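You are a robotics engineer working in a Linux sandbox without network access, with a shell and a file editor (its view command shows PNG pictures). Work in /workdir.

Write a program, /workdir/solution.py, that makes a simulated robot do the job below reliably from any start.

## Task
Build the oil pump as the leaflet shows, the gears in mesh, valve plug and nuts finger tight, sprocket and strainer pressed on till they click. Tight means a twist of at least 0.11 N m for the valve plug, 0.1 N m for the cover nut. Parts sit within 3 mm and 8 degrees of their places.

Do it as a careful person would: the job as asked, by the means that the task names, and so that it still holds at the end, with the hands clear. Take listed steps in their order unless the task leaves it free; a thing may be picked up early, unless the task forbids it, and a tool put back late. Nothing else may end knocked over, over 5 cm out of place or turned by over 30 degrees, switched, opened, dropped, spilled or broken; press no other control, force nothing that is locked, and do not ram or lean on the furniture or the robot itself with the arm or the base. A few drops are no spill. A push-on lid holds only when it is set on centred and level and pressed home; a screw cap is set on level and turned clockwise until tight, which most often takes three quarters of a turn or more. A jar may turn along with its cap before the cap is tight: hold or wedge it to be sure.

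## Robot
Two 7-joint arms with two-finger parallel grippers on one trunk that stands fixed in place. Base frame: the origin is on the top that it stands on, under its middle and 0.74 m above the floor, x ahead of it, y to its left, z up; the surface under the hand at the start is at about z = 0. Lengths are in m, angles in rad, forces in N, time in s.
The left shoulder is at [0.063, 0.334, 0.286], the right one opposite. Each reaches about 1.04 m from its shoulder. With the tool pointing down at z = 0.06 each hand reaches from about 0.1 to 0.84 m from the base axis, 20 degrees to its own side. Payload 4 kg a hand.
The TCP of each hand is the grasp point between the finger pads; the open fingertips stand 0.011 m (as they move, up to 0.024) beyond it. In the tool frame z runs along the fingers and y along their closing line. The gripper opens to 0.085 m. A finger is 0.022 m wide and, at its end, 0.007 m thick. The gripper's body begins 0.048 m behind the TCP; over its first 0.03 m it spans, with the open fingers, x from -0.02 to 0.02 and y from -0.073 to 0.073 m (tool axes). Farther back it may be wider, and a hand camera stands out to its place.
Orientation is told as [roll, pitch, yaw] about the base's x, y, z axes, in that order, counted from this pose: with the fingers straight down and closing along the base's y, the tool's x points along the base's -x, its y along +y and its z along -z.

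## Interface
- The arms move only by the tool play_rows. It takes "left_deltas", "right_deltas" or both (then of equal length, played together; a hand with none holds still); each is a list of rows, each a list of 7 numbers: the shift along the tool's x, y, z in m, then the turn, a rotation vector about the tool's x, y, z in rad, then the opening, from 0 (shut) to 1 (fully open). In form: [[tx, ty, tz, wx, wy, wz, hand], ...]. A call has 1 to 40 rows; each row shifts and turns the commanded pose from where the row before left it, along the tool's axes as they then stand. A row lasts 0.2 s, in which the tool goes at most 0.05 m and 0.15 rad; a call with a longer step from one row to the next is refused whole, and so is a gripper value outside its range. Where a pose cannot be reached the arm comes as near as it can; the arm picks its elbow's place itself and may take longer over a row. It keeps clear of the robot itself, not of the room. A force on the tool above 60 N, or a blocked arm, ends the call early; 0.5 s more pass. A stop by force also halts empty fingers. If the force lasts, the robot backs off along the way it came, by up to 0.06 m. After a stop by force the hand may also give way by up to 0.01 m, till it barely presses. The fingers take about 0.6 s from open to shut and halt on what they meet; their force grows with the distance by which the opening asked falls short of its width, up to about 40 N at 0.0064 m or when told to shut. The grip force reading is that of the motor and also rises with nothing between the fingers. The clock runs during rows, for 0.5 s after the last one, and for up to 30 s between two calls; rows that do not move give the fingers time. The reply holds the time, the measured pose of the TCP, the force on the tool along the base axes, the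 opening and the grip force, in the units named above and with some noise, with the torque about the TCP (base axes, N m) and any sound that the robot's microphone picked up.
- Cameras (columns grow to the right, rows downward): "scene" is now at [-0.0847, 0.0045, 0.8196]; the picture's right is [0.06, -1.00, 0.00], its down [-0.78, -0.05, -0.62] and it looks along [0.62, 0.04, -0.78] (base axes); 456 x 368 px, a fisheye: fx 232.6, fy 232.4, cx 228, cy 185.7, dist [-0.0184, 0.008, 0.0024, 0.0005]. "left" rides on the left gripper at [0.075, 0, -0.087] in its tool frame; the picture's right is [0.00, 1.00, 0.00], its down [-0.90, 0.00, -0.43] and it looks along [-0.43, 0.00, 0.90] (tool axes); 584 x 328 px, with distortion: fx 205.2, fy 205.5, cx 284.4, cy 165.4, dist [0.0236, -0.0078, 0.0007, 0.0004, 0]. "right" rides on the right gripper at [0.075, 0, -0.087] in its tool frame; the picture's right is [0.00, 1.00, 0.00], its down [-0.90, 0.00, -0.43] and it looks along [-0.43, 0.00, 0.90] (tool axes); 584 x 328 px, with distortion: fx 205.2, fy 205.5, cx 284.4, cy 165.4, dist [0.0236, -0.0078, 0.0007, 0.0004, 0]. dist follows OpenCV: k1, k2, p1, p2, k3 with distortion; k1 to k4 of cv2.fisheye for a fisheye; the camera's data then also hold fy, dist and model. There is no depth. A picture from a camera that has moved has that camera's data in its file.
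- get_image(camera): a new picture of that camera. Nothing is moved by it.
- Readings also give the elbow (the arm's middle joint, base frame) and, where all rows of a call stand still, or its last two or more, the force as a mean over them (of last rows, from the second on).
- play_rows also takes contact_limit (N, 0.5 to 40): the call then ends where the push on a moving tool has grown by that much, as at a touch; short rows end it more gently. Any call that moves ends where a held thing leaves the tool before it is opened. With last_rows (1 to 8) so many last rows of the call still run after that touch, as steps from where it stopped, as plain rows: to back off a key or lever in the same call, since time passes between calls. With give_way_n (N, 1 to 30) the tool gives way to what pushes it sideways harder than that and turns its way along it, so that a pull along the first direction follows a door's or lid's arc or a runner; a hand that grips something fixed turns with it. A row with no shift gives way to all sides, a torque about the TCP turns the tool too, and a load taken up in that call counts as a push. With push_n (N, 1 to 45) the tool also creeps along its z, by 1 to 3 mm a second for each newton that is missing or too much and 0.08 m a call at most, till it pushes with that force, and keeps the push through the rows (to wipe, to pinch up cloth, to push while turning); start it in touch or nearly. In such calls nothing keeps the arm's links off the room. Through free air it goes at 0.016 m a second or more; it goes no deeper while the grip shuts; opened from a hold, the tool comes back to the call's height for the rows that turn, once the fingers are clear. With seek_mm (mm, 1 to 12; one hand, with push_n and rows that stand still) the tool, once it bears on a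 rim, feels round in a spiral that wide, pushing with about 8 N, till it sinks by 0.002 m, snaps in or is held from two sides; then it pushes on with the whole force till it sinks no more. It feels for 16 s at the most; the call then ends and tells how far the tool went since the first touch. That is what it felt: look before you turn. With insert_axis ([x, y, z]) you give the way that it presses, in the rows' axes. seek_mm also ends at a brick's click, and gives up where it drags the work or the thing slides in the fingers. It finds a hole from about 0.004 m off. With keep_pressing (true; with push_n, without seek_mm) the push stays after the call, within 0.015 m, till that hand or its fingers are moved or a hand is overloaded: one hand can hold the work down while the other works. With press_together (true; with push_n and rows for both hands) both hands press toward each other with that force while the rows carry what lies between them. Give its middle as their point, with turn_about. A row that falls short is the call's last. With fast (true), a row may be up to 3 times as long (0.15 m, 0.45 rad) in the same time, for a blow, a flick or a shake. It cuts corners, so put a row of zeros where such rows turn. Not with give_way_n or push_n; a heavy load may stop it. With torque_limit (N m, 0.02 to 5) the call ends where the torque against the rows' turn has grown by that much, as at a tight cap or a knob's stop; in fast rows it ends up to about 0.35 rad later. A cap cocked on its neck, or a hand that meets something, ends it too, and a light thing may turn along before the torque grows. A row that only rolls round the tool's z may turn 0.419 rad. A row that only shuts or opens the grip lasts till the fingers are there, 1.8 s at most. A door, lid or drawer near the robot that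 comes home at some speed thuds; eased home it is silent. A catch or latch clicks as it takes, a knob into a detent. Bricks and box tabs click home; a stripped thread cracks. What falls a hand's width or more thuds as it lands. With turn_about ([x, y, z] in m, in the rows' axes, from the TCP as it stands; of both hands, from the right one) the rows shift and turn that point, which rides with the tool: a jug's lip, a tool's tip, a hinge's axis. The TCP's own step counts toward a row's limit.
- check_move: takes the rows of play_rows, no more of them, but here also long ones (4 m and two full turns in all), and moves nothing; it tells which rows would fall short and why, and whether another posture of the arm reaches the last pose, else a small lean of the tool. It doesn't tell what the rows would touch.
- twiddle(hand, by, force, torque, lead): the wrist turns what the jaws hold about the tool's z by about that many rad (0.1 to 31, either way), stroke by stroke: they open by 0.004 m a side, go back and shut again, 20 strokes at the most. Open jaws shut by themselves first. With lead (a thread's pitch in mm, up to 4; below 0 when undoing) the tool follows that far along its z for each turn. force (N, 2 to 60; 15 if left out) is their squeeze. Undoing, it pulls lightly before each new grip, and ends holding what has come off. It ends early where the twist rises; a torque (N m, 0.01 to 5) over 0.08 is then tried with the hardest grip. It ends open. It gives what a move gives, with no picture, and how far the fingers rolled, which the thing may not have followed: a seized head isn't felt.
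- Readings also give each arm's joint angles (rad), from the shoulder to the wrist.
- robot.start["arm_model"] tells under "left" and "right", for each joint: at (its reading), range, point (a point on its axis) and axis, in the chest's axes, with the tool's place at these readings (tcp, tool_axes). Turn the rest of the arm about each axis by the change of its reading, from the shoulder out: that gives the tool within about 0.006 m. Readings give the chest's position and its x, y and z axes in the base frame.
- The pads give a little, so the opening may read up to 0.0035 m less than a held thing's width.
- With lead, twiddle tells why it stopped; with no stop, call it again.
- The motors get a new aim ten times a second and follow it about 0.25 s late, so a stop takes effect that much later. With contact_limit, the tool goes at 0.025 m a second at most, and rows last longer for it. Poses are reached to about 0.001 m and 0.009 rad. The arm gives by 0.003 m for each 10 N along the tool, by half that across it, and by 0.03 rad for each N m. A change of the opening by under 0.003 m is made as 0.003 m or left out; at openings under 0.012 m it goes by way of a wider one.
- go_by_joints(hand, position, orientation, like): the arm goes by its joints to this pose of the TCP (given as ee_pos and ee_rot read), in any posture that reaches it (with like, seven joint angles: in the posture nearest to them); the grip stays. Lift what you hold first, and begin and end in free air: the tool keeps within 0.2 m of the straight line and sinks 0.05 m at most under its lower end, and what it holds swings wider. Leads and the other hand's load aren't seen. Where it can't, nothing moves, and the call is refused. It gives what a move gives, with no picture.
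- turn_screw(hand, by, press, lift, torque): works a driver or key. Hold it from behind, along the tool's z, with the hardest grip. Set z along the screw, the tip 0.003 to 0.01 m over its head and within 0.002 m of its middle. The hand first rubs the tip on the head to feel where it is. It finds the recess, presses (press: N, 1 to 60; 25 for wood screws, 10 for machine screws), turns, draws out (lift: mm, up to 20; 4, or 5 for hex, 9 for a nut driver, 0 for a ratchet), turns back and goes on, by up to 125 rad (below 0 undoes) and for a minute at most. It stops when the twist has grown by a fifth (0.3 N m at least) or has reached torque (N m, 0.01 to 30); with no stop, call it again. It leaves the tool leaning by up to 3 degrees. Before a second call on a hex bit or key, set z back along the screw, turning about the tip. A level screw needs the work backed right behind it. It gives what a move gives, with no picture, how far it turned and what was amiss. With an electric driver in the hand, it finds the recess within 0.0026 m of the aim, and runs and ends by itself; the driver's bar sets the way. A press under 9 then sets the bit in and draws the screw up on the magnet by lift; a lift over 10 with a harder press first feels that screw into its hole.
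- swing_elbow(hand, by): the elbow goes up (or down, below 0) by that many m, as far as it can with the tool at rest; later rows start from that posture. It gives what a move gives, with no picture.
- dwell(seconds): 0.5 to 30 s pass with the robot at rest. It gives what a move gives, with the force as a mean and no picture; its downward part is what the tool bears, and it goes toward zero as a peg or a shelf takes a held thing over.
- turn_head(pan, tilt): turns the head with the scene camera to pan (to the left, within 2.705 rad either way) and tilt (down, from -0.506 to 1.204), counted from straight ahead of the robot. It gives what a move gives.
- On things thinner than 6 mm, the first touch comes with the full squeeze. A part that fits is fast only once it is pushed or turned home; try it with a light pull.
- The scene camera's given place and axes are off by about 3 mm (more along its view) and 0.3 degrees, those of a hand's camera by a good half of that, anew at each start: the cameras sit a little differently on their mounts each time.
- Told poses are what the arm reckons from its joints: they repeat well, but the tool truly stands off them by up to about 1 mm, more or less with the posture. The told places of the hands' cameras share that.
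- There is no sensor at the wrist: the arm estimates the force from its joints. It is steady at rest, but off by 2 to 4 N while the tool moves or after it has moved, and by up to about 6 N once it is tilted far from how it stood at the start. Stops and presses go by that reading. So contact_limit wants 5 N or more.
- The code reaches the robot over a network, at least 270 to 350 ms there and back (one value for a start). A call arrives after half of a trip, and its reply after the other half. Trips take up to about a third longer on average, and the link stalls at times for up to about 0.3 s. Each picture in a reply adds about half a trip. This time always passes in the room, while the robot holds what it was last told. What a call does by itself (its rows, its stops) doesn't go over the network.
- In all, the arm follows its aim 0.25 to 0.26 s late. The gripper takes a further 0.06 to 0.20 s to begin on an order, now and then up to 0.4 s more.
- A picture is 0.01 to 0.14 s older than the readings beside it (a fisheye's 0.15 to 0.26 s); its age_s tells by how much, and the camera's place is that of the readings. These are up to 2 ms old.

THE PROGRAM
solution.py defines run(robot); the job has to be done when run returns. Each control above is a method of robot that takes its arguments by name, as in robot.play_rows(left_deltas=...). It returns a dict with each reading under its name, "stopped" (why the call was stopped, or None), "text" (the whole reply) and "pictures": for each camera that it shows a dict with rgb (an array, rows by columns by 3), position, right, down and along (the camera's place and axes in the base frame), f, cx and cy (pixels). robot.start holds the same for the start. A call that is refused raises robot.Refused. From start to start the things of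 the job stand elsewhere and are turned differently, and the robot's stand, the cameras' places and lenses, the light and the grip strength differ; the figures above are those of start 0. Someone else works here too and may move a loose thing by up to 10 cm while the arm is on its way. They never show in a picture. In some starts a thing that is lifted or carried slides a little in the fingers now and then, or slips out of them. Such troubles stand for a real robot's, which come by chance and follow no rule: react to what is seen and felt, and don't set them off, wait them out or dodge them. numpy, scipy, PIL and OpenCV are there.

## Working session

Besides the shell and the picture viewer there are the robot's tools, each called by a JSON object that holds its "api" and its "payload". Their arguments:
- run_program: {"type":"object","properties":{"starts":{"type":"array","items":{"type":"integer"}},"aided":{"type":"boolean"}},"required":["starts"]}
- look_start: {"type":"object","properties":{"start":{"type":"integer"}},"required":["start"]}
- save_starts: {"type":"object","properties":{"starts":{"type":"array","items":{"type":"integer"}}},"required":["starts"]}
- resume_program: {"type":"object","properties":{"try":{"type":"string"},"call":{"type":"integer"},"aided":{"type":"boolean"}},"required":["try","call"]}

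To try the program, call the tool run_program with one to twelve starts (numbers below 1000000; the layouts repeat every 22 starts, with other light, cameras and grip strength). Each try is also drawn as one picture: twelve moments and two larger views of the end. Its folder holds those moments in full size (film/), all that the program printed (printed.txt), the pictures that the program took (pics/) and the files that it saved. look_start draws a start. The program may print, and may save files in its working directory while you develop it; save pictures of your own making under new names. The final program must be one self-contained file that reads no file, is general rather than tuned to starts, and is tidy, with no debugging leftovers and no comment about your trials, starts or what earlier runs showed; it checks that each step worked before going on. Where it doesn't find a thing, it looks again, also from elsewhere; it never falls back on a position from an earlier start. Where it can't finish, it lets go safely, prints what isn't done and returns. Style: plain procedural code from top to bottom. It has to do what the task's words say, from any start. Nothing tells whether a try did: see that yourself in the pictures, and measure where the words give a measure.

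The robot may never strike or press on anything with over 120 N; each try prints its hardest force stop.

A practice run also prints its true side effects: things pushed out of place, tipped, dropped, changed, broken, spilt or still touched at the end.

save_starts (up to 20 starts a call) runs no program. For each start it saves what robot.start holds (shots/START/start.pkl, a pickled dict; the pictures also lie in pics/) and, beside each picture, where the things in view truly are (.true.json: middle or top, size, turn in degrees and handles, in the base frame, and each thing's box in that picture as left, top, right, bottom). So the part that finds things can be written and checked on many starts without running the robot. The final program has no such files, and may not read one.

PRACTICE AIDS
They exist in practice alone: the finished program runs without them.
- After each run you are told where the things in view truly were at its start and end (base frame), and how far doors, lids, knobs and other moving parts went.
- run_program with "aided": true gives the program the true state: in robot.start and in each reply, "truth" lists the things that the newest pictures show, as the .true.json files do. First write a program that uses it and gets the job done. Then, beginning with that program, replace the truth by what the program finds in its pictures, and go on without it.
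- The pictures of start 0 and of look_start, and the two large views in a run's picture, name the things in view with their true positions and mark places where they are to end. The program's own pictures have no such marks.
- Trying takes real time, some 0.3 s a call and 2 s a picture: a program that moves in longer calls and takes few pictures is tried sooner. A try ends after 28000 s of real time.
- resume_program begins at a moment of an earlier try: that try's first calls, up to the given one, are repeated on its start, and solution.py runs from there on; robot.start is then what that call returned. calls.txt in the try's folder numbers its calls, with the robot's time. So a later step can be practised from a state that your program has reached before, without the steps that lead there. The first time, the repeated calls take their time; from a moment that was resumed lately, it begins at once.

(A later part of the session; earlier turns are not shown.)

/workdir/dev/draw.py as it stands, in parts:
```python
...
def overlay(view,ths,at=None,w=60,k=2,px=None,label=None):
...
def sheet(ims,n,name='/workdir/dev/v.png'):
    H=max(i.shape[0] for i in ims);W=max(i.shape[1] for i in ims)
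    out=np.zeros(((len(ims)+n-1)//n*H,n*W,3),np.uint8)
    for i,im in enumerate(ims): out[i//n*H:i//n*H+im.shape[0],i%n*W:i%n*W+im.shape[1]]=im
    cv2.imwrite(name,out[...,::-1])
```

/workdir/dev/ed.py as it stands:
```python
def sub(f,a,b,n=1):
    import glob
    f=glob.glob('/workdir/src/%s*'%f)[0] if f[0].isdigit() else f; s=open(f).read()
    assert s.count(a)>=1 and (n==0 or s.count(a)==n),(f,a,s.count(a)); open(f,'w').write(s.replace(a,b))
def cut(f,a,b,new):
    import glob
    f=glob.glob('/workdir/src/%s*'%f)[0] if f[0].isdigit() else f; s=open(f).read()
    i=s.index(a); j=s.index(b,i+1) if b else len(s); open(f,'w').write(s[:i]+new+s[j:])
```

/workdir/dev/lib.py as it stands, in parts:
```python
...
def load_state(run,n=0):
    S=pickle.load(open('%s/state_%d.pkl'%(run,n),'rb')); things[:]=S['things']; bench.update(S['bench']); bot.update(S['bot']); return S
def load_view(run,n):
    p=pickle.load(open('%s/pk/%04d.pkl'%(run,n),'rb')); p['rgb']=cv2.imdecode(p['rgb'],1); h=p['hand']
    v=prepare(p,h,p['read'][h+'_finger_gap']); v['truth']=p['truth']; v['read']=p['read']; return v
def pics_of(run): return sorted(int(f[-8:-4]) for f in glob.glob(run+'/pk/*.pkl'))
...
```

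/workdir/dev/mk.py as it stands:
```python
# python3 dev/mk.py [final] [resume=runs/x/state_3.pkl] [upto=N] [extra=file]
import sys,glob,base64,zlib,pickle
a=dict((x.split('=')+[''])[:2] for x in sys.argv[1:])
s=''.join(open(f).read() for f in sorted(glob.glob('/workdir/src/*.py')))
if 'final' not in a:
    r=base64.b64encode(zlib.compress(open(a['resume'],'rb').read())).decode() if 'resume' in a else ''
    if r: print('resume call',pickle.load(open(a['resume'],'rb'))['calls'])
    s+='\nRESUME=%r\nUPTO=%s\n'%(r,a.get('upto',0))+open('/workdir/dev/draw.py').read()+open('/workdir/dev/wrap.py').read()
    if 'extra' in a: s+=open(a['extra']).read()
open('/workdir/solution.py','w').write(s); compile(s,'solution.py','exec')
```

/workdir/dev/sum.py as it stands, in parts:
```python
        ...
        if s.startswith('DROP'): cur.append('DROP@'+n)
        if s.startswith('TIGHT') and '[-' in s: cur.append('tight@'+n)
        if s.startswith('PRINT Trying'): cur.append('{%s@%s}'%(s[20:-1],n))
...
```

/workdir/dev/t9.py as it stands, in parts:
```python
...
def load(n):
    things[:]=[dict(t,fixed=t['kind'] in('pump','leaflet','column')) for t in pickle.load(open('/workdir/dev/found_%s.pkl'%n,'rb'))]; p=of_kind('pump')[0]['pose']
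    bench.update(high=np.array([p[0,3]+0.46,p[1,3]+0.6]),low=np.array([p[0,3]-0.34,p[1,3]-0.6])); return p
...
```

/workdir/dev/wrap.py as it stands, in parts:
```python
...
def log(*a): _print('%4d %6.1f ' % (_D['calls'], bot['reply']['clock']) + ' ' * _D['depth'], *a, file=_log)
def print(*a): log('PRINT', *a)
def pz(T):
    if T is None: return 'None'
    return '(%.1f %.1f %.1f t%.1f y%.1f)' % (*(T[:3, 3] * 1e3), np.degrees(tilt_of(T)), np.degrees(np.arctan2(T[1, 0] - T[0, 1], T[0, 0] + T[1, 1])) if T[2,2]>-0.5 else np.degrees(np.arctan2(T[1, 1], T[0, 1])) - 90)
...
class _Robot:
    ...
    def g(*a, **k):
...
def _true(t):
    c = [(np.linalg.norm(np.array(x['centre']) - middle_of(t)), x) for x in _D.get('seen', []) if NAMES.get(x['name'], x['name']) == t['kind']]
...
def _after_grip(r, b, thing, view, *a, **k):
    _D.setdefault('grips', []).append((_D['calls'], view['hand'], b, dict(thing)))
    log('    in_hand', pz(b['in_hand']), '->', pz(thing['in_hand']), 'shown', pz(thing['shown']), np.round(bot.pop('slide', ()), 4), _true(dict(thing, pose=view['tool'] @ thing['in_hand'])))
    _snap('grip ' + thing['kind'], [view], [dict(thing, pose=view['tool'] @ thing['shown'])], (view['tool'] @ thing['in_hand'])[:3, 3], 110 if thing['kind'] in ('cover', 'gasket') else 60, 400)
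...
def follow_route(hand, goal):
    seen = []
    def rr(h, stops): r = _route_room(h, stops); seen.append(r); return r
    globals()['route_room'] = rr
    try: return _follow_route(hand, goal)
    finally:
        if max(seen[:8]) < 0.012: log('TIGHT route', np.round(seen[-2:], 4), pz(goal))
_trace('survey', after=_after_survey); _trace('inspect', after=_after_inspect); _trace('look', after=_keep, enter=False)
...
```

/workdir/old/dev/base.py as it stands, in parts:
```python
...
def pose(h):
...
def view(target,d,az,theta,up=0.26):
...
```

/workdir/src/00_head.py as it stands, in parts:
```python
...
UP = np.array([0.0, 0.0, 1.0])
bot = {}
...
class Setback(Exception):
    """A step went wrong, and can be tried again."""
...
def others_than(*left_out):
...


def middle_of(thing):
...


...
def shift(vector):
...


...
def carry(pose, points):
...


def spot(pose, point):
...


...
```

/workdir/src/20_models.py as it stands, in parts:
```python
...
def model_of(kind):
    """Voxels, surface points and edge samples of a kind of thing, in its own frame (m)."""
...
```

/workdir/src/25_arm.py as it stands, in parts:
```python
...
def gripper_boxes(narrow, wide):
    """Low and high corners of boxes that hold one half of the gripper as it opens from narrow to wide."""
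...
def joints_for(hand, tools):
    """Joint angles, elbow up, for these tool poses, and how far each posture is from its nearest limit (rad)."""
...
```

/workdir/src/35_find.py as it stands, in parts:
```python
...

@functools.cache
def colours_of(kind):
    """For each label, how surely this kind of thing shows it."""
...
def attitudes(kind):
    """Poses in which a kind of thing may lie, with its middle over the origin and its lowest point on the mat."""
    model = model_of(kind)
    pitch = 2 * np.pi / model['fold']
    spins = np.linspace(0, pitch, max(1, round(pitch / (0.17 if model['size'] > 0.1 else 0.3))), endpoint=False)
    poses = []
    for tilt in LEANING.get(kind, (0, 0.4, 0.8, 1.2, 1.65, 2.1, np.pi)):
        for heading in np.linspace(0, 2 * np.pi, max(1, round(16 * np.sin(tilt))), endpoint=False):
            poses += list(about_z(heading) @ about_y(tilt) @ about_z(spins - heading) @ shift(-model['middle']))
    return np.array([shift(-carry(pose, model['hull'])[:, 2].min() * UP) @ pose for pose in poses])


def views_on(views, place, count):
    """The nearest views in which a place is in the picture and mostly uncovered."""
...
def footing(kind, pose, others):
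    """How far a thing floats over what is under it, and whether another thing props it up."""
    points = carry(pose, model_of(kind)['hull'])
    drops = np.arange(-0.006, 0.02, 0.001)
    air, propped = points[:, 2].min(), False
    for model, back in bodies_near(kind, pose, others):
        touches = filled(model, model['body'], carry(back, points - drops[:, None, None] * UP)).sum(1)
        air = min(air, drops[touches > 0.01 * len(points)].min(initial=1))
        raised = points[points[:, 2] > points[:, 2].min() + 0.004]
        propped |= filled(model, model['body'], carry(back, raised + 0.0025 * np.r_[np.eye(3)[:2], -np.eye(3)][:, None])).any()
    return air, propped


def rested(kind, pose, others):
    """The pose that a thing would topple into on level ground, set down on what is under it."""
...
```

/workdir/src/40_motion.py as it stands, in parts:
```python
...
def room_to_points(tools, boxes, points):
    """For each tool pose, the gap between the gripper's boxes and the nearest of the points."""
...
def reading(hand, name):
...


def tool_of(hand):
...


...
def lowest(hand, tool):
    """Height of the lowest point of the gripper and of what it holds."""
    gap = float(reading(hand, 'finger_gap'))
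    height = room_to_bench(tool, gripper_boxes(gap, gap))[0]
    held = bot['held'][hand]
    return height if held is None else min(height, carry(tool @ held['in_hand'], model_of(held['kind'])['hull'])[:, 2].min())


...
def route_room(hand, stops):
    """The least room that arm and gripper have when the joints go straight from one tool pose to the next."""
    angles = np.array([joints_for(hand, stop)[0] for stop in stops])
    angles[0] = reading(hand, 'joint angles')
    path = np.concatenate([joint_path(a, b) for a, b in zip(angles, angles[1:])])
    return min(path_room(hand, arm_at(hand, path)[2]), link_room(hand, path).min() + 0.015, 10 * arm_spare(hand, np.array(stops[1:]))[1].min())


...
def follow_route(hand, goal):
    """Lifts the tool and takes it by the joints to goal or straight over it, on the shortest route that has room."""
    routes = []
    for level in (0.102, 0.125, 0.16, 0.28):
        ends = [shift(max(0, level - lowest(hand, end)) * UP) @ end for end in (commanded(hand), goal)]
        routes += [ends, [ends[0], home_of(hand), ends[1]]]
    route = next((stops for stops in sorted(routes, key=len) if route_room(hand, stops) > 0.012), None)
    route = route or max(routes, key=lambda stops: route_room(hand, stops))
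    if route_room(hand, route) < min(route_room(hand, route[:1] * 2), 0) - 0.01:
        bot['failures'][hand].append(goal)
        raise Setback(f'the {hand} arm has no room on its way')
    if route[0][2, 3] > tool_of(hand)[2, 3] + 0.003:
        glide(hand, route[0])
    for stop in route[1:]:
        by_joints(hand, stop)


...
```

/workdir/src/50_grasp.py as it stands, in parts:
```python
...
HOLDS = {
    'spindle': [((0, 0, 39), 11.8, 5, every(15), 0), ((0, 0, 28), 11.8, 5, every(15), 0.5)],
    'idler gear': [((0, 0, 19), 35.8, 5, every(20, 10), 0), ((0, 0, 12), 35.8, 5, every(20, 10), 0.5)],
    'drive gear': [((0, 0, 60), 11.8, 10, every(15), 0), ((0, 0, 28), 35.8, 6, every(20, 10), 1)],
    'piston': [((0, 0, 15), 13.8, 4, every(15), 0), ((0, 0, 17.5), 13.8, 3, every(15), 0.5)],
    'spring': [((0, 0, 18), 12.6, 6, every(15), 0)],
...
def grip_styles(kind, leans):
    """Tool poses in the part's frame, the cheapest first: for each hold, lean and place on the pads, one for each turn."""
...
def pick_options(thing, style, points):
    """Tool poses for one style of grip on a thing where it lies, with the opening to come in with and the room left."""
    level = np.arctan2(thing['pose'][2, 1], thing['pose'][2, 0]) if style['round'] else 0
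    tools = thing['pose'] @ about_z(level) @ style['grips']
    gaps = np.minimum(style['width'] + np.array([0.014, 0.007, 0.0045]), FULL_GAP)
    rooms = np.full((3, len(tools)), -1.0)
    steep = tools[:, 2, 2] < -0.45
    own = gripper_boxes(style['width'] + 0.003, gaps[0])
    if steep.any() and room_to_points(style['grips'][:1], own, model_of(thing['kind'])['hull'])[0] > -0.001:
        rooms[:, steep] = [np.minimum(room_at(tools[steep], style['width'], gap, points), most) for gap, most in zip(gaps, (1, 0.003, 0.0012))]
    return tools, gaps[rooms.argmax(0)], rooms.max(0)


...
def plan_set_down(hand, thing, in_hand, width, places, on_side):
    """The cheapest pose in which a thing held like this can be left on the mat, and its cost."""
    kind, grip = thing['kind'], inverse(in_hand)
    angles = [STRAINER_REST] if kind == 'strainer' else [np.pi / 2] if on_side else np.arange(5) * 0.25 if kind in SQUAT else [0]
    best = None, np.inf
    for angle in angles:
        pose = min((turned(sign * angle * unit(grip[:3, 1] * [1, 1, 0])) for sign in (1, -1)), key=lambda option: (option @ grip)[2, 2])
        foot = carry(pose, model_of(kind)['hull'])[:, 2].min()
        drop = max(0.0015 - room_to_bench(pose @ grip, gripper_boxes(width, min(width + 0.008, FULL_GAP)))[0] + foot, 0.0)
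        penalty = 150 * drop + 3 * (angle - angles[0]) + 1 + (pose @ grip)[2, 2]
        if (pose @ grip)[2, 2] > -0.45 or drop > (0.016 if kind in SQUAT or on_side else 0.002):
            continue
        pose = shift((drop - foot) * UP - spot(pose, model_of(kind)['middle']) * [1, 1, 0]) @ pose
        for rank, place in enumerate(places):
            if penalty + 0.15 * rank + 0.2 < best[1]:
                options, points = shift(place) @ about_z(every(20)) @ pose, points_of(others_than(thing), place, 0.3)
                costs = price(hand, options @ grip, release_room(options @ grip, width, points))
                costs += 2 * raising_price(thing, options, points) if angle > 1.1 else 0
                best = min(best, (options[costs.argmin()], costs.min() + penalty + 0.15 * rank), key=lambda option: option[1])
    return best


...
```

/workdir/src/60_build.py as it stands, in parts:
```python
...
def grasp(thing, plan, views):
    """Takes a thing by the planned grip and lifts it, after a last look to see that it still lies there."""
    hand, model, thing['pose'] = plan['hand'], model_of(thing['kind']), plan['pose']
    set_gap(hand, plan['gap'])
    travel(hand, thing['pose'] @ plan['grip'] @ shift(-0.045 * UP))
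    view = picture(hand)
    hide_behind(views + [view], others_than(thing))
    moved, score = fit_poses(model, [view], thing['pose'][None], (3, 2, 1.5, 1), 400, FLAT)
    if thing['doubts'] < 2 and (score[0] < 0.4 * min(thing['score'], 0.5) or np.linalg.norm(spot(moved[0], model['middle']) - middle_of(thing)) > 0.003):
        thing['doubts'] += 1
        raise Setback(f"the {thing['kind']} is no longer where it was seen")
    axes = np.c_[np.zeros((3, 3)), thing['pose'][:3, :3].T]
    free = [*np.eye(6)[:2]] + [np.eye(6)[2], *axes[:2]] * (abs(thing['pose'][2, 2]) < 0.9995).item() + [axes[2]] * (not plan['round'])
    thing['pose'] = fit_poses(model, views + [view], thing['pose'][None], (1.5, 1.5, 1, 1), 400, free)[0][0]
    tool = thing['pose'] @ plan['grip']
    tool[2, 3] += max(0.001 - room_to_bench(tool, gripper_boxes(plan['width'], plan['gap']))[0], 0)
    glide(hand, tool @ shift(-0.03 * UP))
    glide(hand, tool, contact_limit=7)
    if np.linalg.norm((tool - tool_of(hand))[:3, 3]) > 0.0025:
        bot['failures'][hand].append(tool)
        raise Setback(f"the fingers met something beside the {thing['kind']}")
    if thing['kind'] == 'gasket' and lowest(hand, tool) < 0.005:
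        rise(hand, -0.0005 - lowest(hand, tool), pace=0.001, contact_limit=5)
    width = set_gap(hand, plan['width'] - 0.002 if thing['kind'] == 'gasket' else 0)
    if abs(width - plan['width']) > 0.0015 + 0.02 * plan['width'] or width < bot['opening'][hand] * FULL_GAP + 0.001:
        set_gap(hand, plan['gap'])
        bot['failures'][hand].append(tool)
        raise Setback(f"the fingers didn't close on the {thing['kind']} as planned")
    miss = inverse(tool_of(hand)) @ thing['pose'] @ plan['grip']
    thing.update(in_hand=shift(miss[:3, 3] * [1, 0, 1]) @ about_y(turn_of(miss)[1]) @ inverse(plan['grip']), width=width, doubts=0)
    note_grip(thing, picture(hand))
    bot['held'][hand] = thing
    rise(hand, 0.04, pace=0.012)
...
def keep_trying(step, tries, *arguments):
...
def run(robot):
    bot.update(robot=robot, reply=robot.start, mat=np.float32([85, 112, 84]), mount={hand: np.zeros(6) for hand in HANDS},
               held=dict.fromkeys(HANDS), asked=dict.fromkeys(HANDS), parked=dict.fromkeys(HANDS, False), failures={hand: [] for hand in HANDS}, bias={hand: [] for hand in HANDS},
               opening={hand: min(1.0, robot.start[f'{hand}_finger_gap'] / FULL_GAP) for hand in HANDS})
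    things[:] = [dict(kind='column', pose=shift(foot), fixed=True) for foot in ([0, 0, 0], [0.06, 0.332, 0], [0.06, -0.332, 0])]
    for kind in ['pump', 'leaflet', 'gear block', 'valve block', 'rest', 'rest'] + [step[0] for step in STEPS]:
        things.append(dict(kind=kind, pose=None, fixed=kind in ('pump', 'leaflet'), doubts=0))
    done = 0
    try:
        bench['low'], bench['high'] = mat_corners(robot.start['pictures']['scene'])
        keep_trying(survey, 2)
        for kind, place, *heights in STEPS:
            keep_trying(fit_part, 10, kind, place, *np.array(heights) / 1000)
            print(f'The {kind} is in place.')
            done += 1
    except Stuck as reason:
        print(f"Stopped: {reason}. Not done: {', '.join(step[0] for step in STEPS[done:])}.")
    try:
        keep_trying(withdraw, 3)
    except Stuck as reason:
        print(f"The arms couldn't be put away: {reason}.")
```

```bash
cd /workdir; awk '$1>=404 && $1<=423' runs/022_start14/log.txt | cut -c1-220 | grep -E "near nut|> grasp|in_hand|SUSP|gap 1[0-9].*2r|2r.*gap 1"| head -12; awk '$1>=595 && $1<=613' runs/022_start2/log.txt | cut -c1-220 | grep -E "near nut|> grasp|in_hand|SUSP|2r.*gap 1" | head; cat > dev/t13.py <<'E'
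exec(open('/workdir/dev/lib.py').read())
ims=[]
for run,a,b in (('runs/022_start14',412,423),('runs/022_start2',605,613)):
    load_state(run,0); G=pickle.load(open(run+'/track.pkl','rb'))[1]
    t=next(g[3] for g in G if a<=g[0]<=b)
    for k in [n for n in pics_of(run) if a<=n<=b][-4:]:
        v=load_view(run,k); P=v['tool']@t['shown']
        ims+=[overlay(v,[],P[:3,3],35,px=200,label=str(k)),overlay(v,[dict(t,pose=P)],P[:3,3],35,px=200)]
sheet(ims,8)
E
python3 dev/t13.py
```

```text
 405 1191.2        near nut(258.2 -123.7 62.7 t0.0 y65.6) s0.66  true-est [-0.2 -0.3  0.3] tilt 0/0
 405 1191.2        near nut(246.7 -95.8 8.7 t0.0 y49.0) s0.53  true-est [ 0.3 -0.2  1.3] tilt 0/0
 405 1191.2    > grasp nut(246.7 -95.8 8.7 t0.0 y49.0) s0.53 plan[left c1.36 w13.0 gap20.0 (-0.0 -0.0 27.9 t180.0 y60.0)] <3>
 406 1194.3       . play_r l 2r [ 0. -0.  0.]  (177.2 -125.0 108.9 t179.8 y-239.9) gap 19.5 F [-0.8 -1.6 -0.6]  
 409 1199.8       . play_r l 2r [-0.   0.  45.1] {'contact_limit': 10} (246.7 -95.8 82.0 t179.9 y-250.8) gap 19.5 F [-0.1 -0.4 -0.1]  
 412 1203.6       . play_r l 2r [ 0.  0. 30.] {'contact_limit': 7} (246.6 -95.8 36.0 t179.9 y-251.8) gap 19.5 F [-1.  -0.5  0.3]  
 413 1205.0       . play_r l 2r [0. 0. 0.]  (246.6 -95.9 36.4 t179.9 y-251.8) gap 13.2 F [-1.2 -0.8  0.5]  
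 414 1205.0         in_hand (-0.0 0.0 27.7 t180.0 y60.0) -> (-0.0 0.0 27.7 t180.0 y60.0) shown (-0.0 -0.0 27.7 t180.0 y60.0) []  true-est [ 11.2 -28.1  54.5] tilt 0/0
 419 1214.3      SUSPECT 1 nut (0.1 -0.0 -2.5 t0.3 y-0.0)
 420 1216.2        . play_r l 2r [  0.   0. -30.]  (316.0 -124.0 140.4 t179.9 y-180.1) gap 13.2 F [-0.5 -1.  -1.5]  
 421 1216.2      SUSPECT 2 nut (1.6 -0.0 -2.7 t4.7 y-0.0)
 421 1216.2         in_hand (-0.0 0.0 27.7 t180.0 y60.0) -> (-0.6 -0.0 24.9 t175.3 y59.9) shown (-0.6 -0.0 24.9 t175.3 y59.9) []  true-est [ 0.   0.4 28.8] tilt 0/5
 598 1778.2        near nut(158.2 175.3 63.0 t0.0 y97.1) s0.57  true-est [-0.2  0.7 -1. ] tilt 0/0
 598 1778.2        near nut(136.9 212.3 8.8 t0.0 y26.4) s0.32  true-est [0.1 0.7 1.2] tilt 0/0
 598 1778.2     > grasp nut(136.9 212.3 8.8 t0.0 y26.4) s0.32 plan[right c2.53 w13.0 gap27.0 (-0.9 1.5 30.0 t165.7 y-240.0)] <3>
 606 1798.8        . play_r r 2r [0. 0. 0.]  (136.0 213.7 38.6 t165.7 y-215.8) gap 12.7 F [-0.9 -0.2  0.2]  
 607 1798.8          in_hand (8.8 -0.0 28.5 t165.7 y-239.2) -> (8.8 -0.0 28.5 t165.7 y-239.2) shown (9.0 -0.3 28.6 t165.7 y-239.2) []  true-est [-0.1  0.6  1.2] tilt 0/0
 610 1802.5       SUSPECT 1 nut (-5.6 -0.0 0.3 t15.4 y-0.0)
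 611 1804.2         . play_r r 2r [ -7.4   0.  -29.1]  (135.2 213.4 159.8 t165.7 y-215.8) gap 12.7 F [0.9 1.4 0. ]  
 612 1804.2       SUSPECT 2 nut (-5.5 -0.0 0.3 t15.2 y0.0)
 612 1804.2          in_hand (8.8 -0.0 28.5 t165.7 y-239.2) -> (10.4 -0.0 25.4 t150.5 y-236.4) shown (10.7 -0.3 25.5 t150.5 y-236.4) []  true-est [-1.4  1.1 28.9] tilt 0/15
```

View /workdir/dev/v.png

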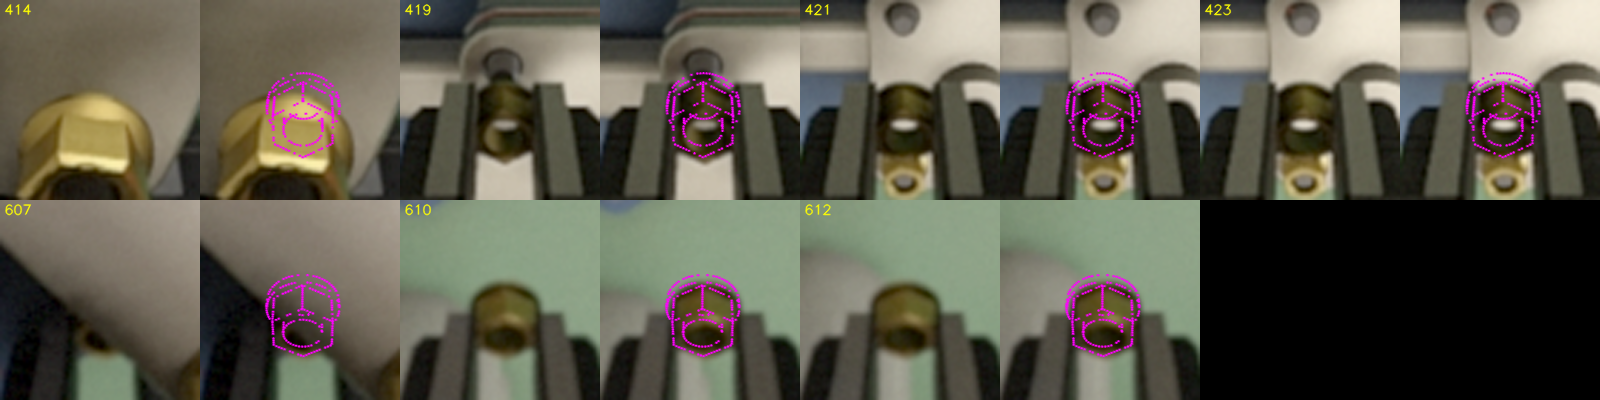

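```bash
cd /workdir; cat > /tmp/e.py <<'E'
exec(open('/workdir/dev/ed.py').read())
sub('40',"""    if route_room(hand, route) < min(route_room(hand, route[:1] * 2), 0) - 0.01:
        bot['failures'][hand].append(goal)
        raise Setback(f'the {hand} arm has no room on its way')
""","")
sub('40',"    angles[0] = reading(hand, 'joint angles')\n","    angles[0] += reading(hand, 'joint angles') - joints_for(hand, tool_of(hand))[0]\n")
sub('50',"own = gripper_boxes(style['width'] + 0.003, gaps[0])","own = gripper_boxes(style['width'], gaps[0])")
sub('50',"model_of(thing['kind'])['hull'])[0] > -0.001:","model_of(thing['kind'])['hull'])[0] > -0.0008:")
sub('60',"if abs(width - plan['width']) > 0.0015 + 0.02 * plan['width'] or","if abs(width - plan['width'] - 0.0005) > 0.0025 + 0.015 * plan['width'] or")
sub('60',"""    if thing['doubts'] < 2 and (score[0] < 0.4 * min(thing['score'], 0.5) or np.linalg.norm(spot(moved[0], model['middle']) - middle_of(thing)) > 0.003):
""","""    gone = score[0] < 0.4 * min(thing['score'], 0.5) or np.linalg.norm(spot(moved[0], model['middle']) - middle_of(thing)) > 0.003
    if gone and thing['doubts'] < 2 and views_on([view], middle_of(thing), 1):
""")
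sub('35',"shift(-carry(pose, model['hull'])[:, 2].min() * UP) @ pose for pose in poses","shift(-foot_of(kind, pose) * UP) @ pose for pose in poses")
sub('35',"""@functools.cache
def attitudes""",'''def foot_of(kind, pose):
    """The height of a thing's lowest point."""
    return (model_of(kind)['edges'][:, 0] @ pose[2, :3]).min() + pose[2, 3]


@functools.cache
def attitudes''')
sub('35',"air, propped = points[:, 2].min(), False","air, propped = foot_of(kind, pose), False")
sub('35',"air = min(air, drops[touches > 0.01 * len(points)].min(initial=1))","air = min(air, drops[touches > 0.01 * len(points)].min(initial=1) - 0.001)")
sub('50',"foot = carry(pose, model_of(kind)['hull'])[:, 2].min()","foot = foot_of(kind, pose)")
sub('40',"min(height, carry(tool @ held['in_hand'], model_of(held['kind'])['hull'])[:, 2].min())","min(height, foot_of(held['kind'], tool @ held['in_hand']))")
sub('60',"keep_trying(fit_part, 10,","keep_trying(fit_part, 14,")
sub('/workdir/dev/wrap.py',"np.round(seen[-2:], 4), pz(goal))","np.round(max(seen), 4), pz(goal))")
sub('/workdir/dev/sum.py',"s.startswith('TIGHT') and '[-' in s: cur.append('tight@'+n)","s.startswith('TIGHT route -'): cur.append('tight%.0f@%s'%(1e3*float(s.split()[2]),n))")
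sub('/workdir/dev/wrap.py',"""    log('    in_hand', pz(b['in_hand']), '->', pz(thing['in_hand']), 'shown', pz(thing['shown']), np.round(bot.pop('slide', ()), 4), _true(dict(thing, pose=view['tool'] @ thing['in_hand'])))""","""    log('    in_hand', pz(b['in_hand']), '->', pz(thing['in_hand']), 'shown', pz(thing['shown']), _true(dict(thing, pose=tool_of(view['hand']) @ thing['in_hand'])))""")
E
python3 /tmp/e.py; python3 dev/mk.py; cat > /tmp/t.py <<'E'
exec(open('/workdir/dev/lib.py').read())
load_state('runs/022_start14',0)
for t in things:
    if t['pose'] is not None and t['kind'] in HOLDS:
        if t['kind']=='spindle':
            for o in things:
                if o['pose'] is not None and o['kind'] in ('pump','gear block','valve block','rest'): o['pose'][2,3]=0
        print(t['kind'],pz(t['pose']),pz(rested(t['kind'],t['pose'],others_than(t))))
for k in HOLDS: 
    S=grip_styles(k,np.arange(-10, 11) * 0.25); H=model_of(k)['hull']
    print(k,len(S),[sum(room_to_points(s['grips'][:1],gripper_boxes(s['width']+a,min(s['width']+0.014,0.085)),H)[0]>b for s in S) for a,b in ((0.003,-0.001),(0,-0.0008))], room_to_points(S[0]['grips'][:1],gripper_boxes(S[0]['width'],min(S[0]['width']+0.014,0.085)),H))
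E
python3 /tmp/t.py
```

```text
spindle (181.9 13.7 -0.7 t0.0 y8.1) (181.9 13.7 -0.5 t0.0 y8.1)
idler gear (321.8 -71.4 9.2 t0.0 y17.0) (321.8 -71.4 10.2 t0.0 y17.0)
drive gear (148.8 -127.8 -0.3 t0.0 y22.2) (148.8 -127.8 0.0 t0.0 y22.2)
piston (431.0 -141.6 -1.2 t0.0 y-50.5) (431.0 -141.6 -1.0 t0.0 y-50.5)
spring (469.0 -191.9 -0.7 t0.0 y2.9) (469.0 -191.9 -0.5 t0.0 y2.9)
plug (388.2 -286.2 -0.8 t0.0 y13.4) (388.2 -286.2 -0.5 t0.0 y13.4)
gasket (398.1 37.2 16.5 t0.3 y70.9) (398.1 37.2 16.5 t0.0 y70.9)
cover (404.1 -458.1 9.9 t9.6 y-40.6) (403.7 -459.9 16.8 t0.0 y-40.6)
nut (419.4 -205.9 -0.3 t0.0 y39.9) (419.4 -205.9 0.0 t0.0 y39.9)
nut (246.4 -96.2 8.8 t0.0 y-11.2) (246.4 -96.2 9.8 t0.0 y-11.2)
nut (231.2 -292.1 8.7 t102.9 y49.7) (231.2 -292.1 8.6 t102.9 y49.7)
nut (496.0 -359.2 -0.2 t0.0 y-13.2) (496.0 -359.2 0.0 t0.0 y-13.2)
sprocket (180.4 -365.5 -0.2 t0.0 y2.8) (180.4 -365.5 0.0 t0.0 y2.8)
strainer (411.8 210.7 7.5 t71.7 y7.2) (411.8 210.7 7.8 t71.7 y7.2)
spindle 252 [np.int64(252), np.int64(252)] [0.0001]
idler gear 252 [np.int64(252), np.int64(252)] [-0.0004]
drive gear 252 [np.int64(238), np.int64(233)] [-0.0001]
piston 231 [np.int64(231), np.int64(231)] [0.]
spring 126 [np.int64(126), np.int64(126)] [0.0003]
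plug 336 [np.int64(336), np.int64(228)] [-0.0002]
gasket 315 [np.int64(297), np.int64(295)] [-0.0002]
cover 441 [np.int64(341), np.int64(340)] [-0.0002]
nut 336 [np.int64(336), np.int64(201)] [-0.0001]
sprocket 231 [np.int64(150), np.int64(148)] [-0.0001]
strainer 252 [np.int64(188), np.int64(152)] [0.0001]
```

```bash
cd /workdir; time python3 dev/t14.py 2 plug nut strainer; python3 dev/t14.py 14 plug nut
```

```text
plug T0 D1.2 | T102 w22>90(-0) w20>0(0) D1.2 | T102 w22>90(-0) w20>0(0) D1.2 | T102 w22>90(-0) w20>0(0) D1.2 | T180 w22>89(-0) w20>0(0) D1.2 | T60 w18>0(0) D1.2 | T60 w18>0(0) D1.2 | T60 w18>0(0) D1.2 | T60 w18>0(0) D1.2 | T90 w18>89(-0) w18>0(0) D1.2 | T90 w18>90(-0) w18>0(0) D1.2 | T96 w18>0(0) D1.2 | T96 w20>0(2) D1.2 | T96 w20>0(2) D1.3 | T96 w22>89(-0) w20>0(0) D1.2
nut T0 D2.1 | T102 w13>42(0) D2.0 | T102 w14>42(0) D2.1 | T102 w17>42(2) D2.0 | T102 w17>42(5) D2.0 | T180 w17>90(6) w14>14(4) D2.0 | T96 w13>28(0) D2.1 | T96 w13>42(0) D2.0 | T96 w17>42(2) D2.0 | T96 w17>42(3) D2.0
strainer T0 D0.9 | T180 w17>71(0) D1.4 | T72 D1.3 | T72 D1.9 | T72 D1.9 | T72 D2.3
plug T0 D1.4 | T102 w20>0(2) D1.1 | T102 w20>0(2) D1.3 | T102 w22>90(-0) w20>0(0) D1.5 | T180 w22>90(1) w20>0(0) D1.5 | T60 w18>90(-0) w18>0(0) D1.5 | T60 w20>0(0) D1.1 | T60 w20>0(0) D1.3 | T60 w22>90(-0) w20>0(0) D1.5 | T90 w18>0(0) D1.5 | T90 w18>0(0) D1.5 | T90 w18>0(0) D1.5 | T90 w18>90(-0) w18>0(0) D1.5 | T96 w20>0(0) D1.4 | T96 w20>0(2) D1.1 | T96 w20>0(2) D1.3 | T96 w22>90(-0) w18>0(0) D1.5
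nut T0 D1.3 | T102 w14>57(-0) w17>57(4) w17>57(4) w17>57(4) w17>57(4) LOOP | T102 w14>57(0) w14>57(0) w14>57(0) w14>57(0) w14>57(0) LOOP | T102 w14>57(0) w14>57(0) w14>57(0) w14>57(0) w14>57(0) LOOP | T102 w17>42(3) D1.3 | T96 w13>42(0) D1.1 | T96 w17>28(8) D1.1 | T96 w17>42(2) D1.3 | T96 w17>42(5) D1.3
real	0m21.370s
user	0m21.562s
sys	0m0.080s
```

{"api": "run_program", "payload": {"starts": [0,7,9,10,11,12], "aided": true}}

```text
start 0: the program ran to its end; ended at 1909 s after 587 calls; force stops 0; side effects: none; picture: runs/023_start0/film.png
truly, at the start (base frame, m): idler spindle middle [0.46, -0.141, 0.023], turned -27.0 degrees; idler gear middle [0.213, -0.214, 0.018], turned -143.0 degrees; drive gear middle [0.33, 0.155, 0.037], turned -58.0 degrees; relief spring middle [0.308, -0.083, 0.022], turned -104.0 degrees; red gasket middle [0.372, 0.053, 0.017], turned -90.0 degrees; pump cover middle [0.4, -0.314, 0.026], turned -160.0 degrees; valve plug middle [0.34, -0.464, 0.011], turned -31.0 degrees; cover nut middle [0.442, -0.213, 0.005], turned 97.0 degrees; cover nut middle [0.311, -0.28, 0.015], turned -165.0 degrees; drive sprocket middle [0.23, -0.313, 0.019], turned -107.0 degrees; pickup strainer middle [0.373, 0.248, 0.016], turned -12.0 degrees; cover rest middle [0.379, -0.361, 0.008], turned -57.0 degrees; valve block middle [0.257, -0.423, 0.012], turned -85.0 degrees; leaflet middle [0.616, -0.167, 0.133], turned -90.0 degrees; gasket rest middle [0.372, 0.053, 0.008], turned -90.0 degrees; gear block middle [0.257, 0.103, 0.008], turned -90.0 degrees
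truly, at the end (base frame, m): red gasket middle [0.287, -0.162, 0.053], turned -90.0 degrees; pump cover middle [0.287, -0.162, 0.064], turned -90.0 degrees; valve plug middle [0.287, -0.244, 0.069], turned 15.0 degrees; cover nut middle [0.258, -0.124, 0.068], turned -8.0 degrees; cover nut middle [0.258, -0.2, 0.068], turned -8.0 degrees; cover nut middle [0.316, -0.124, 0.068], turned 113.0 degrees; cover nut middle [0.316, -0.2, 0.068], turned -6.0 degrees; drive sprocket middle [0.287, -0.147, 0.084], turned -90.0 degrees; pickup strainer middle [0.287, -0.07, 0.057], turned -3.0 degrees
clock 1909 cpu 96 calls 587 placed 14 setbacks 0

start 7: the program ran to its end; ended at 915 s after 401 calls; force stops 0; side effects: none; picture: runs/023_start7/film.png
truly, at the start (base frame, m): idler gear middle [0.253, 0.312, 0.012], turned -152.0 degrees; drive gear middle [0.099, 0.134, 0.037], turned -133.0 degrees; relief piston middle [0.354, -0.4, 0.012], turned 50.0 degrees; relief spring middle [0.246, -0.22, 0.022], turned 0.0 degrees; red gasket middle [0.34, 0.122, 0.017], turned -105.0 degrees; pump cover middle [0.32, -0.202, 0.02], turned -103.0 degrees; valve plug middle [0.439, -0.412, 0.011], turned 149.0 degrees; cover nut middle [0.309, -0.489, 0.005], turned -162.0 degrees; cover nut middle [0.421, -0.176, 0.005], turned -67.0 degrees; drive sprocket middle [0.214, -0.413, 0.022], turned -2.0 degrees; pickup strainer middle [0.377, -0.026, 0.016], turned 49.0 degrees; leaflet middle [0.557, -0.05, 0.133], turned -93.0 degrees; gasket rest middle [0.34, 0.122, 0.008], turned -105.0 degrees; cover rest middle [0.329, -0.327, 0.008], turned -90.0 degrees; valve block middle [0.181, -0.421, 0.012], turned -103.0 degrees
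truly, at the end (base frame, m): idler spindle middle [0.237, -0.127, 0.039], turned 50.0 degrees; idler gear middle [0.237, -0.128, 0.04], turned -84.0 degrees; drive gear middle [0.237, -0.097, 0.054], turned -96.0 degrees; relief spring middle [0.32, 0.255, 0.012], turned 46.0 degrees; red gasket middle [0.34, 0.122, 0.017], turned -105.0 degrees; pump cover middle [0.431, 0.325, 0.011], turned -80.0 degrees; valve plug middle [0.439, -0.412, 0.011], turned 149.0 degrees; cover nut middle [0.125, 0.037, 0.005], turned -96.0 degrees; cover nut middle [0.309, -0.489, 0.005], turned -162.0 degrees; cover nut middle [0.138, -0.065, 0.005], turned 59.0 degrees; cover nut middle [0.421, -0.176, 0.005], turned -67.0 degrees; drive sprocket middle [0.214, -0.413, 0.022], turned -2.0 degrees; pickup strainer middle [0.377, -0.026, 0.016], turned 49.0 degrees
clock 915 cpu 243 calls 401 placed 3 setbacks 16 Stopped: it went wrong too often. Not done: piston, spring, plug, gasket, cover, nut, nut, nut, nut, sprocket, strainer.

start 9: the program ran to its end; ended at 2216 s after 784 calls; force stops 0; side effects: none; picture: runs/023_start9/film.png
truly, at the start (base frame, m): idler spindle middle [0.321, -0.298, 0.023], turned 141.0 degrees; idler gear middle [0.2, -0.067, 0.012], turned -94.0 degrees; drive gear middle [0.076, 0.067, 0.037], turned -122.0 degrees; relief piston middle [0.469, -0.469, 0.012], turned -101.0 degrees; relief spring middle [0.463, -0.203, 0.012], turned -130.0 degrees; red gasket middle [0.386, 0.053, 0.017], turned -93.0 degrees; pump cover middle [0.365, -0.072, 0.02], turned -177.0 degrees; cover nut middle [0.423, -0.151, 0.005], turned -136.0 degrees; cover nut middle [0.365, -0.447, 0.005], turned 165.0 degrees; cover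 nut middle [0.45, -0.29, 0.005], turned 160.0 degrees; cover nut middle [0.393, -0.25, 0.005], turned 71.0 degrees; drive sprocket middle [0.306, -0.494, 0.02], turned 17.0 degrees; pickup strainer middle [0.416, 0.218, 0.016], turned -177.0 degrees; leaflet middle [0.611, -0.13, 0.133], turned -88.0 degrees; cover rest middle [0.379, -0.377, 0.008], turned -90.0 degrees; valve block middle [0.262, -0.427, 0.012], turned -90.0 degrees
truly, at the end (base frame, m): pump cover middle [0.287, -0.163, 0.064], turned -90.0 degrees; drive sprocket middle [0.287, -0.147, 0.084], turned 82.0 degrees; pickup strainer middle [0.287, -0.07, 0.057], turned -11.0 degrees
clock 2216 cpu 104 calls 784 placed 14 setbacks 6

start 10: the program ran to its end; ended at 1817 s after 582 calls; force stops 0; side effects: none; picture: runs/023_start10/film.png
truly, at the start (base frame, m): idler spindle middle [0.241, 0.242, 0.023], turned -83.0 degrees; idler gear middle [0.175, 0.103, 0.012], turned 155.0 degrees; drive gear middle [0.399, -0.078, 0.037], turned -15.0 degrees; relief piston middle [0.389, -0.289, 0.012], turned -48.0 degrees; relief spring middle [0.467, -0.281, 0.012], turned -178.0 degrees; red gasket middle [0.43, 0.058, 0.017], turned -75.0 degrees; pump cover middle [0.44, -0.423, 0.022], turned 121.0 degrees; valve plug middle [0.342, -0.297, 0.011], turned 76.0 degrees; cover nut middle [0.397, -0.138, 0.005], turned 81.0 degrees; cover nut middle [0.494, -0.24, 0.005], turned 90.0 degrees; drive sprocket middle [0.17, -0.301, 0.01], turned -59.0 degrees; pickup strainer middle [0.159, -0.049, 0.016], turned -19.0 degrees; leaflet middle [0.631, -0.162, 0.133], turned -90.0 degrees; cover rest middle [0.381, -0.385, 0.008], turned -106.0 degrees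; gasket rest middle [0.43, 0.058, 0.008], turned -75.0 degrees; valve block middle [0.262, -0.427, 0.012], turned -90.0 degrees
truly, at the end (base frame, m): pump cover middle [0.286, -0.162, 0.064], turned -90.0 degrees; cover nut middle [0.258, -0.124, 0.068], turned -51.0 degrees; cover nut middle [0.316, -0.2, 0.068], turned -124.0 degrees; cover nut middle [0.316, -0.124, 0.068], turned 114.0 degrees; drive sprocket middle [0.287, -0.146, 0.084], turned -67.0 degrees; pickup strainer middle [0.287, -0.07, 0.057], turned 18.0 degrees
clock 1817 cpu 84 calls 582 placed 14 setbacks 0

start 11: the program ran to its end; ended at 2207 s after 731 calls; force stops 0; side effects: none; picture: runs/023_start11/film.png
truly, at the start (base frame, m): idler gear middle [0.406, -0.042, 0.012], turned -80.0 degrees; drive gear middle [0.441, -0.106, 0.037], turned 23.0 degrees; relief piston middle [0.319, -0.519, 0.012], turned -78.0 degrees; red gasket middle [0.395, 0.032, 0.017], turned -98.0 degrees; pump cover middle [0.396, -0.226, 0.016], turned -141.0 degrees; cover nut middle [0.368, -0.318, 0.005], turned 137.0 degrees; cover nut middle [0.338, -0.12, 0.015], turned 3.0 degrees; cover nut middle [0.276, -0.358, 0.017], turned -166.0 degrees; drive sprocket middle [0.383, -0.478, 0.01], turned -41.0 degrees; pickup strainer middle [0.145, 0.117, 0.016], turned -153.0 degrees; leaflet middle [0.596, -0.235, 0.133], turned -95.0 degrees; gasket rest middle [0.395, 0.032, 0.008], turned -98.0 degrees; cover rest middle [0.379, -0.377, 0.008], turned -90.0 degrees; valve block middle [0.247, -0.422, 0.012], turned -82.0 degrees; gear block middle [0.257, 0.103, 0.008], turned -90.0 degrees
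truly, at the end (base frame, m): red gasket middle [0.287, -0.163, 0.053], turned -90.0 degrees; pump cover middle [0.287, -0.162, 0.064], turned -90.0 degrees; valve plug middle [0.287, -0.244, 0.069], turned 45.0 degrees; cover nut middle [0.258, -0.124, 0.068], turned -20.0 degrees; cover nut middle [0.316, -0.2, 0.068], turned -159.0 degrees; cover nut middle [0.258, -0.2, 0.068], turned 52.0 degrees; drive sprocket middle [0.287, -0.146, 0.084], turned -38.0 degrees; pickup strainer middle [0.287, -0.07, 0.057], turned -35.0 degrees
clock 2207 cpu 104 calls 731 placed 14 setbacks 1

start 12: the program ran to its end; ended at 1929 s after 611 calls; force stops 0; side effects: none; picture: runs/023_start12/film.png
truly, at the start (base frame, m): idler gear middle [0.273, 0.261, 0.012], turned -178.0 degrees; relief spring middle [0.344, -0.026, 0.012], turned 85.0 degrees; red gasket middle [0.35, 0.082, 0.017], turned -91.0 degrees; pump cover middle [0.376, -0.311, 0.026], turned 15.0 degrees; cover nut middle [0.279, -0.294, 0.005], turned -104.0 degrees; cover nut middle [0.311, -0.035, 0.005], turned 131.0 degrees; cover nut middle [0.35, -0.468, 0.005], turned 137.0 degrees; cover nut middle [0.307, -0.422, 0.005], turned -48.0 degrees; drive sprocket middle [0.389, -0.209, 0.01], turned -91.0 degrees; pickup strainer middle [0.365, -0.13, 0.016], turned 145.0 degrees; leaflet middle [0.559, -0.083, 0.133], turned -91.0 degrees; cover rest middle [0.362, -0.339, 0.008], turned -77.0 degrees; gasket rest middle [0.35, 0.082, 0.008], turned -91.0 degrees; valve block middle [0.212, -0.377, 0.012], turned -90.0 degrees
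truly, at the end (base frame, m): red gasket middle [0.237, -0.113, 0.053], turned -90.0 degrees; pump cover middle [0.237, -0.113, 0.064], turned -90.0 degrees; cover nut middle [0.208, -0.074, 0.068], turned 113.0 degrees; cover nut middle [0.266, -0.074, 0.068], turned -66.0 degrees; drive sprocket middle [0.237, -0.097, 0.084], turned -108.0 degrees; pickup strainer middle [0.237, -0.02, 0.057], turned -168.0 degrees
clock 1929 cpu 96 calls 611 placed 14 setbacks 2
```

```bash
cd /workdir; python3 dev/sum.py 023 | cut -c1-1500
```

```text
023_start0 1908.6s spin:h0.7 | idle:h0.3 | driv:h0.2 | pist:v[1. 0.66 0. ],h0.0 | spri:v[0.62 0.02 0. ],h0.0 | plug:h-0.5 | gask:h-0.2 | cove:h-1.9 | nut:h-0.7 | nut:h-0.1 | nut:down,h-0.6 | nut:down,h-0.1 | spro:snap,h0.9 | stra:snap,h0.5
023_start10 1817.3s spin:h-0.3 | idle:h-0.4 | driv:h0.9 | pist:v[1. 0.5 0. ],h0.0 | spri:v[0.94 0. 0. ],h0.0 | plug:h-1.4 | gask:h-1.6 | cove:h-1.5 | nut:h-1.9 | nut:h-0.8 | nut:down,h-0.8 | nut:down,h-2.0 | spro:snap,h-0.4 | stra:snap,h-0.3
023_start11 2207.0s spin:h-2.0 | idle:h-0.4 | driv:h-0.3 | pist:v[1. 0.67 0. ],h0.0 | spri:down,!!216 REFUSED go_by_joints it found no way there; nothing moved,SLID@220[-0.2 2.1 1.2]t178/0,feel,v[0.99 0. 0. ],h0.0 | plug:down,h-1.0 | gask:sus@315,slid@317,h-0.7 | cove:h-1.4 | nut:h-0.4 | nut:down,h-0.4 | nut:down,h-1.2 | nut:down,h-0.9 | spro:{the sprocket slipped out of the fingers@626},hunt@626,snap,h0.8 | stra:down,SLID@686[-2. 0.6 -4.4]t63/72,snap,h0.6
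023_start12 1929.2s spin:tight-45@48,tight-64@53,h-0.7 | idle:{the idler gear is no longer where it was seen@94},{the idler gear isn't where it was@102},h-0.4 | driv:h0.6 | pist:v[1. 0.69 0. ],h0.0 | spri:v[0.97 0.13 0. ],h0.0 | plug:down,h-1.1 | gask:h-0.7 | cove:h-1.6 | nut:h-0.3 | nut:h-1.2 | nut:h-0.8 | nut:down,h-0.9 | spro:snap,h0.2 | stra:SLID@588[-0.1 -2.4 0.3]t72/71,feel,snap,h-1.7
023_start7 914.7s spin:feel,h-0.4 | idle:{the fingers didn't close on the idler gear as planned@100},{the idler gear isn't where it was@112},h0.2 | driv:h0.8 | v[0.02 0.17 0. ],hNone,{the piston didn't stay in its place@217},down,hunt@252,down,{no grip on the piston was found@304},{no grip on the piston was found@312},{no grip on the piston was found@320},{no grip on the piston was found@328},{no grip on the piston was found@336},{no grip on the piston was found@344},{no grip on the piston was found@352},{no grip on the piston was found@360},{no grip on the piston was found@368},{no grip on the piston was found@376},{no grip on the piston was found@384},{no grip on the piston was found@392},{no grip on the piston was found@400} Stopped: it went wrong too often. Not done: piston, spring, plug
023_start9 2216.2s spin:h-0.8 | idle:{the idler gear slipped out of the fingers@92},hunt@92,h-0.5 | driv:h0.8 | pist:{the piston slipped out of the fingers@182},hunt@182,down,down,v[1. 0.65 0. ],h0.0 | spri:v[1. 0. 0.],h0.0 | plug:h-0.4 | gask:h-1.0 | cove:sus@395,slid@397,SLID@397[ 63.9 -56.1 -92. ]t47/1,{the cover slipped out of the fingers@398},hunt@398,h-1.0 | nut:h-1.1 | nut:h-0.4 | nut:thud,{the nut slipped out of the fingers@533},h-0.2 | nut:hunt@571,{the fingers didn't close on the nut as planned@596},SLID@618[ 0.3 -0. 0.7]t98/92,down,SLID@621[-0.2 -0.2 0.2]t97/92,h-0.6 | spro:feel,snap,h1.0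 | stra:!!719 7 y-90.5) gap 61.9 F [ 0.5  0.9 -0.7] STOP  2 : the arm was blocked (upper arm on something outside) the left upper arm leant on something, up to 58 N,{the fingers met something beside the strainer@719},down,snap,h1.0
```

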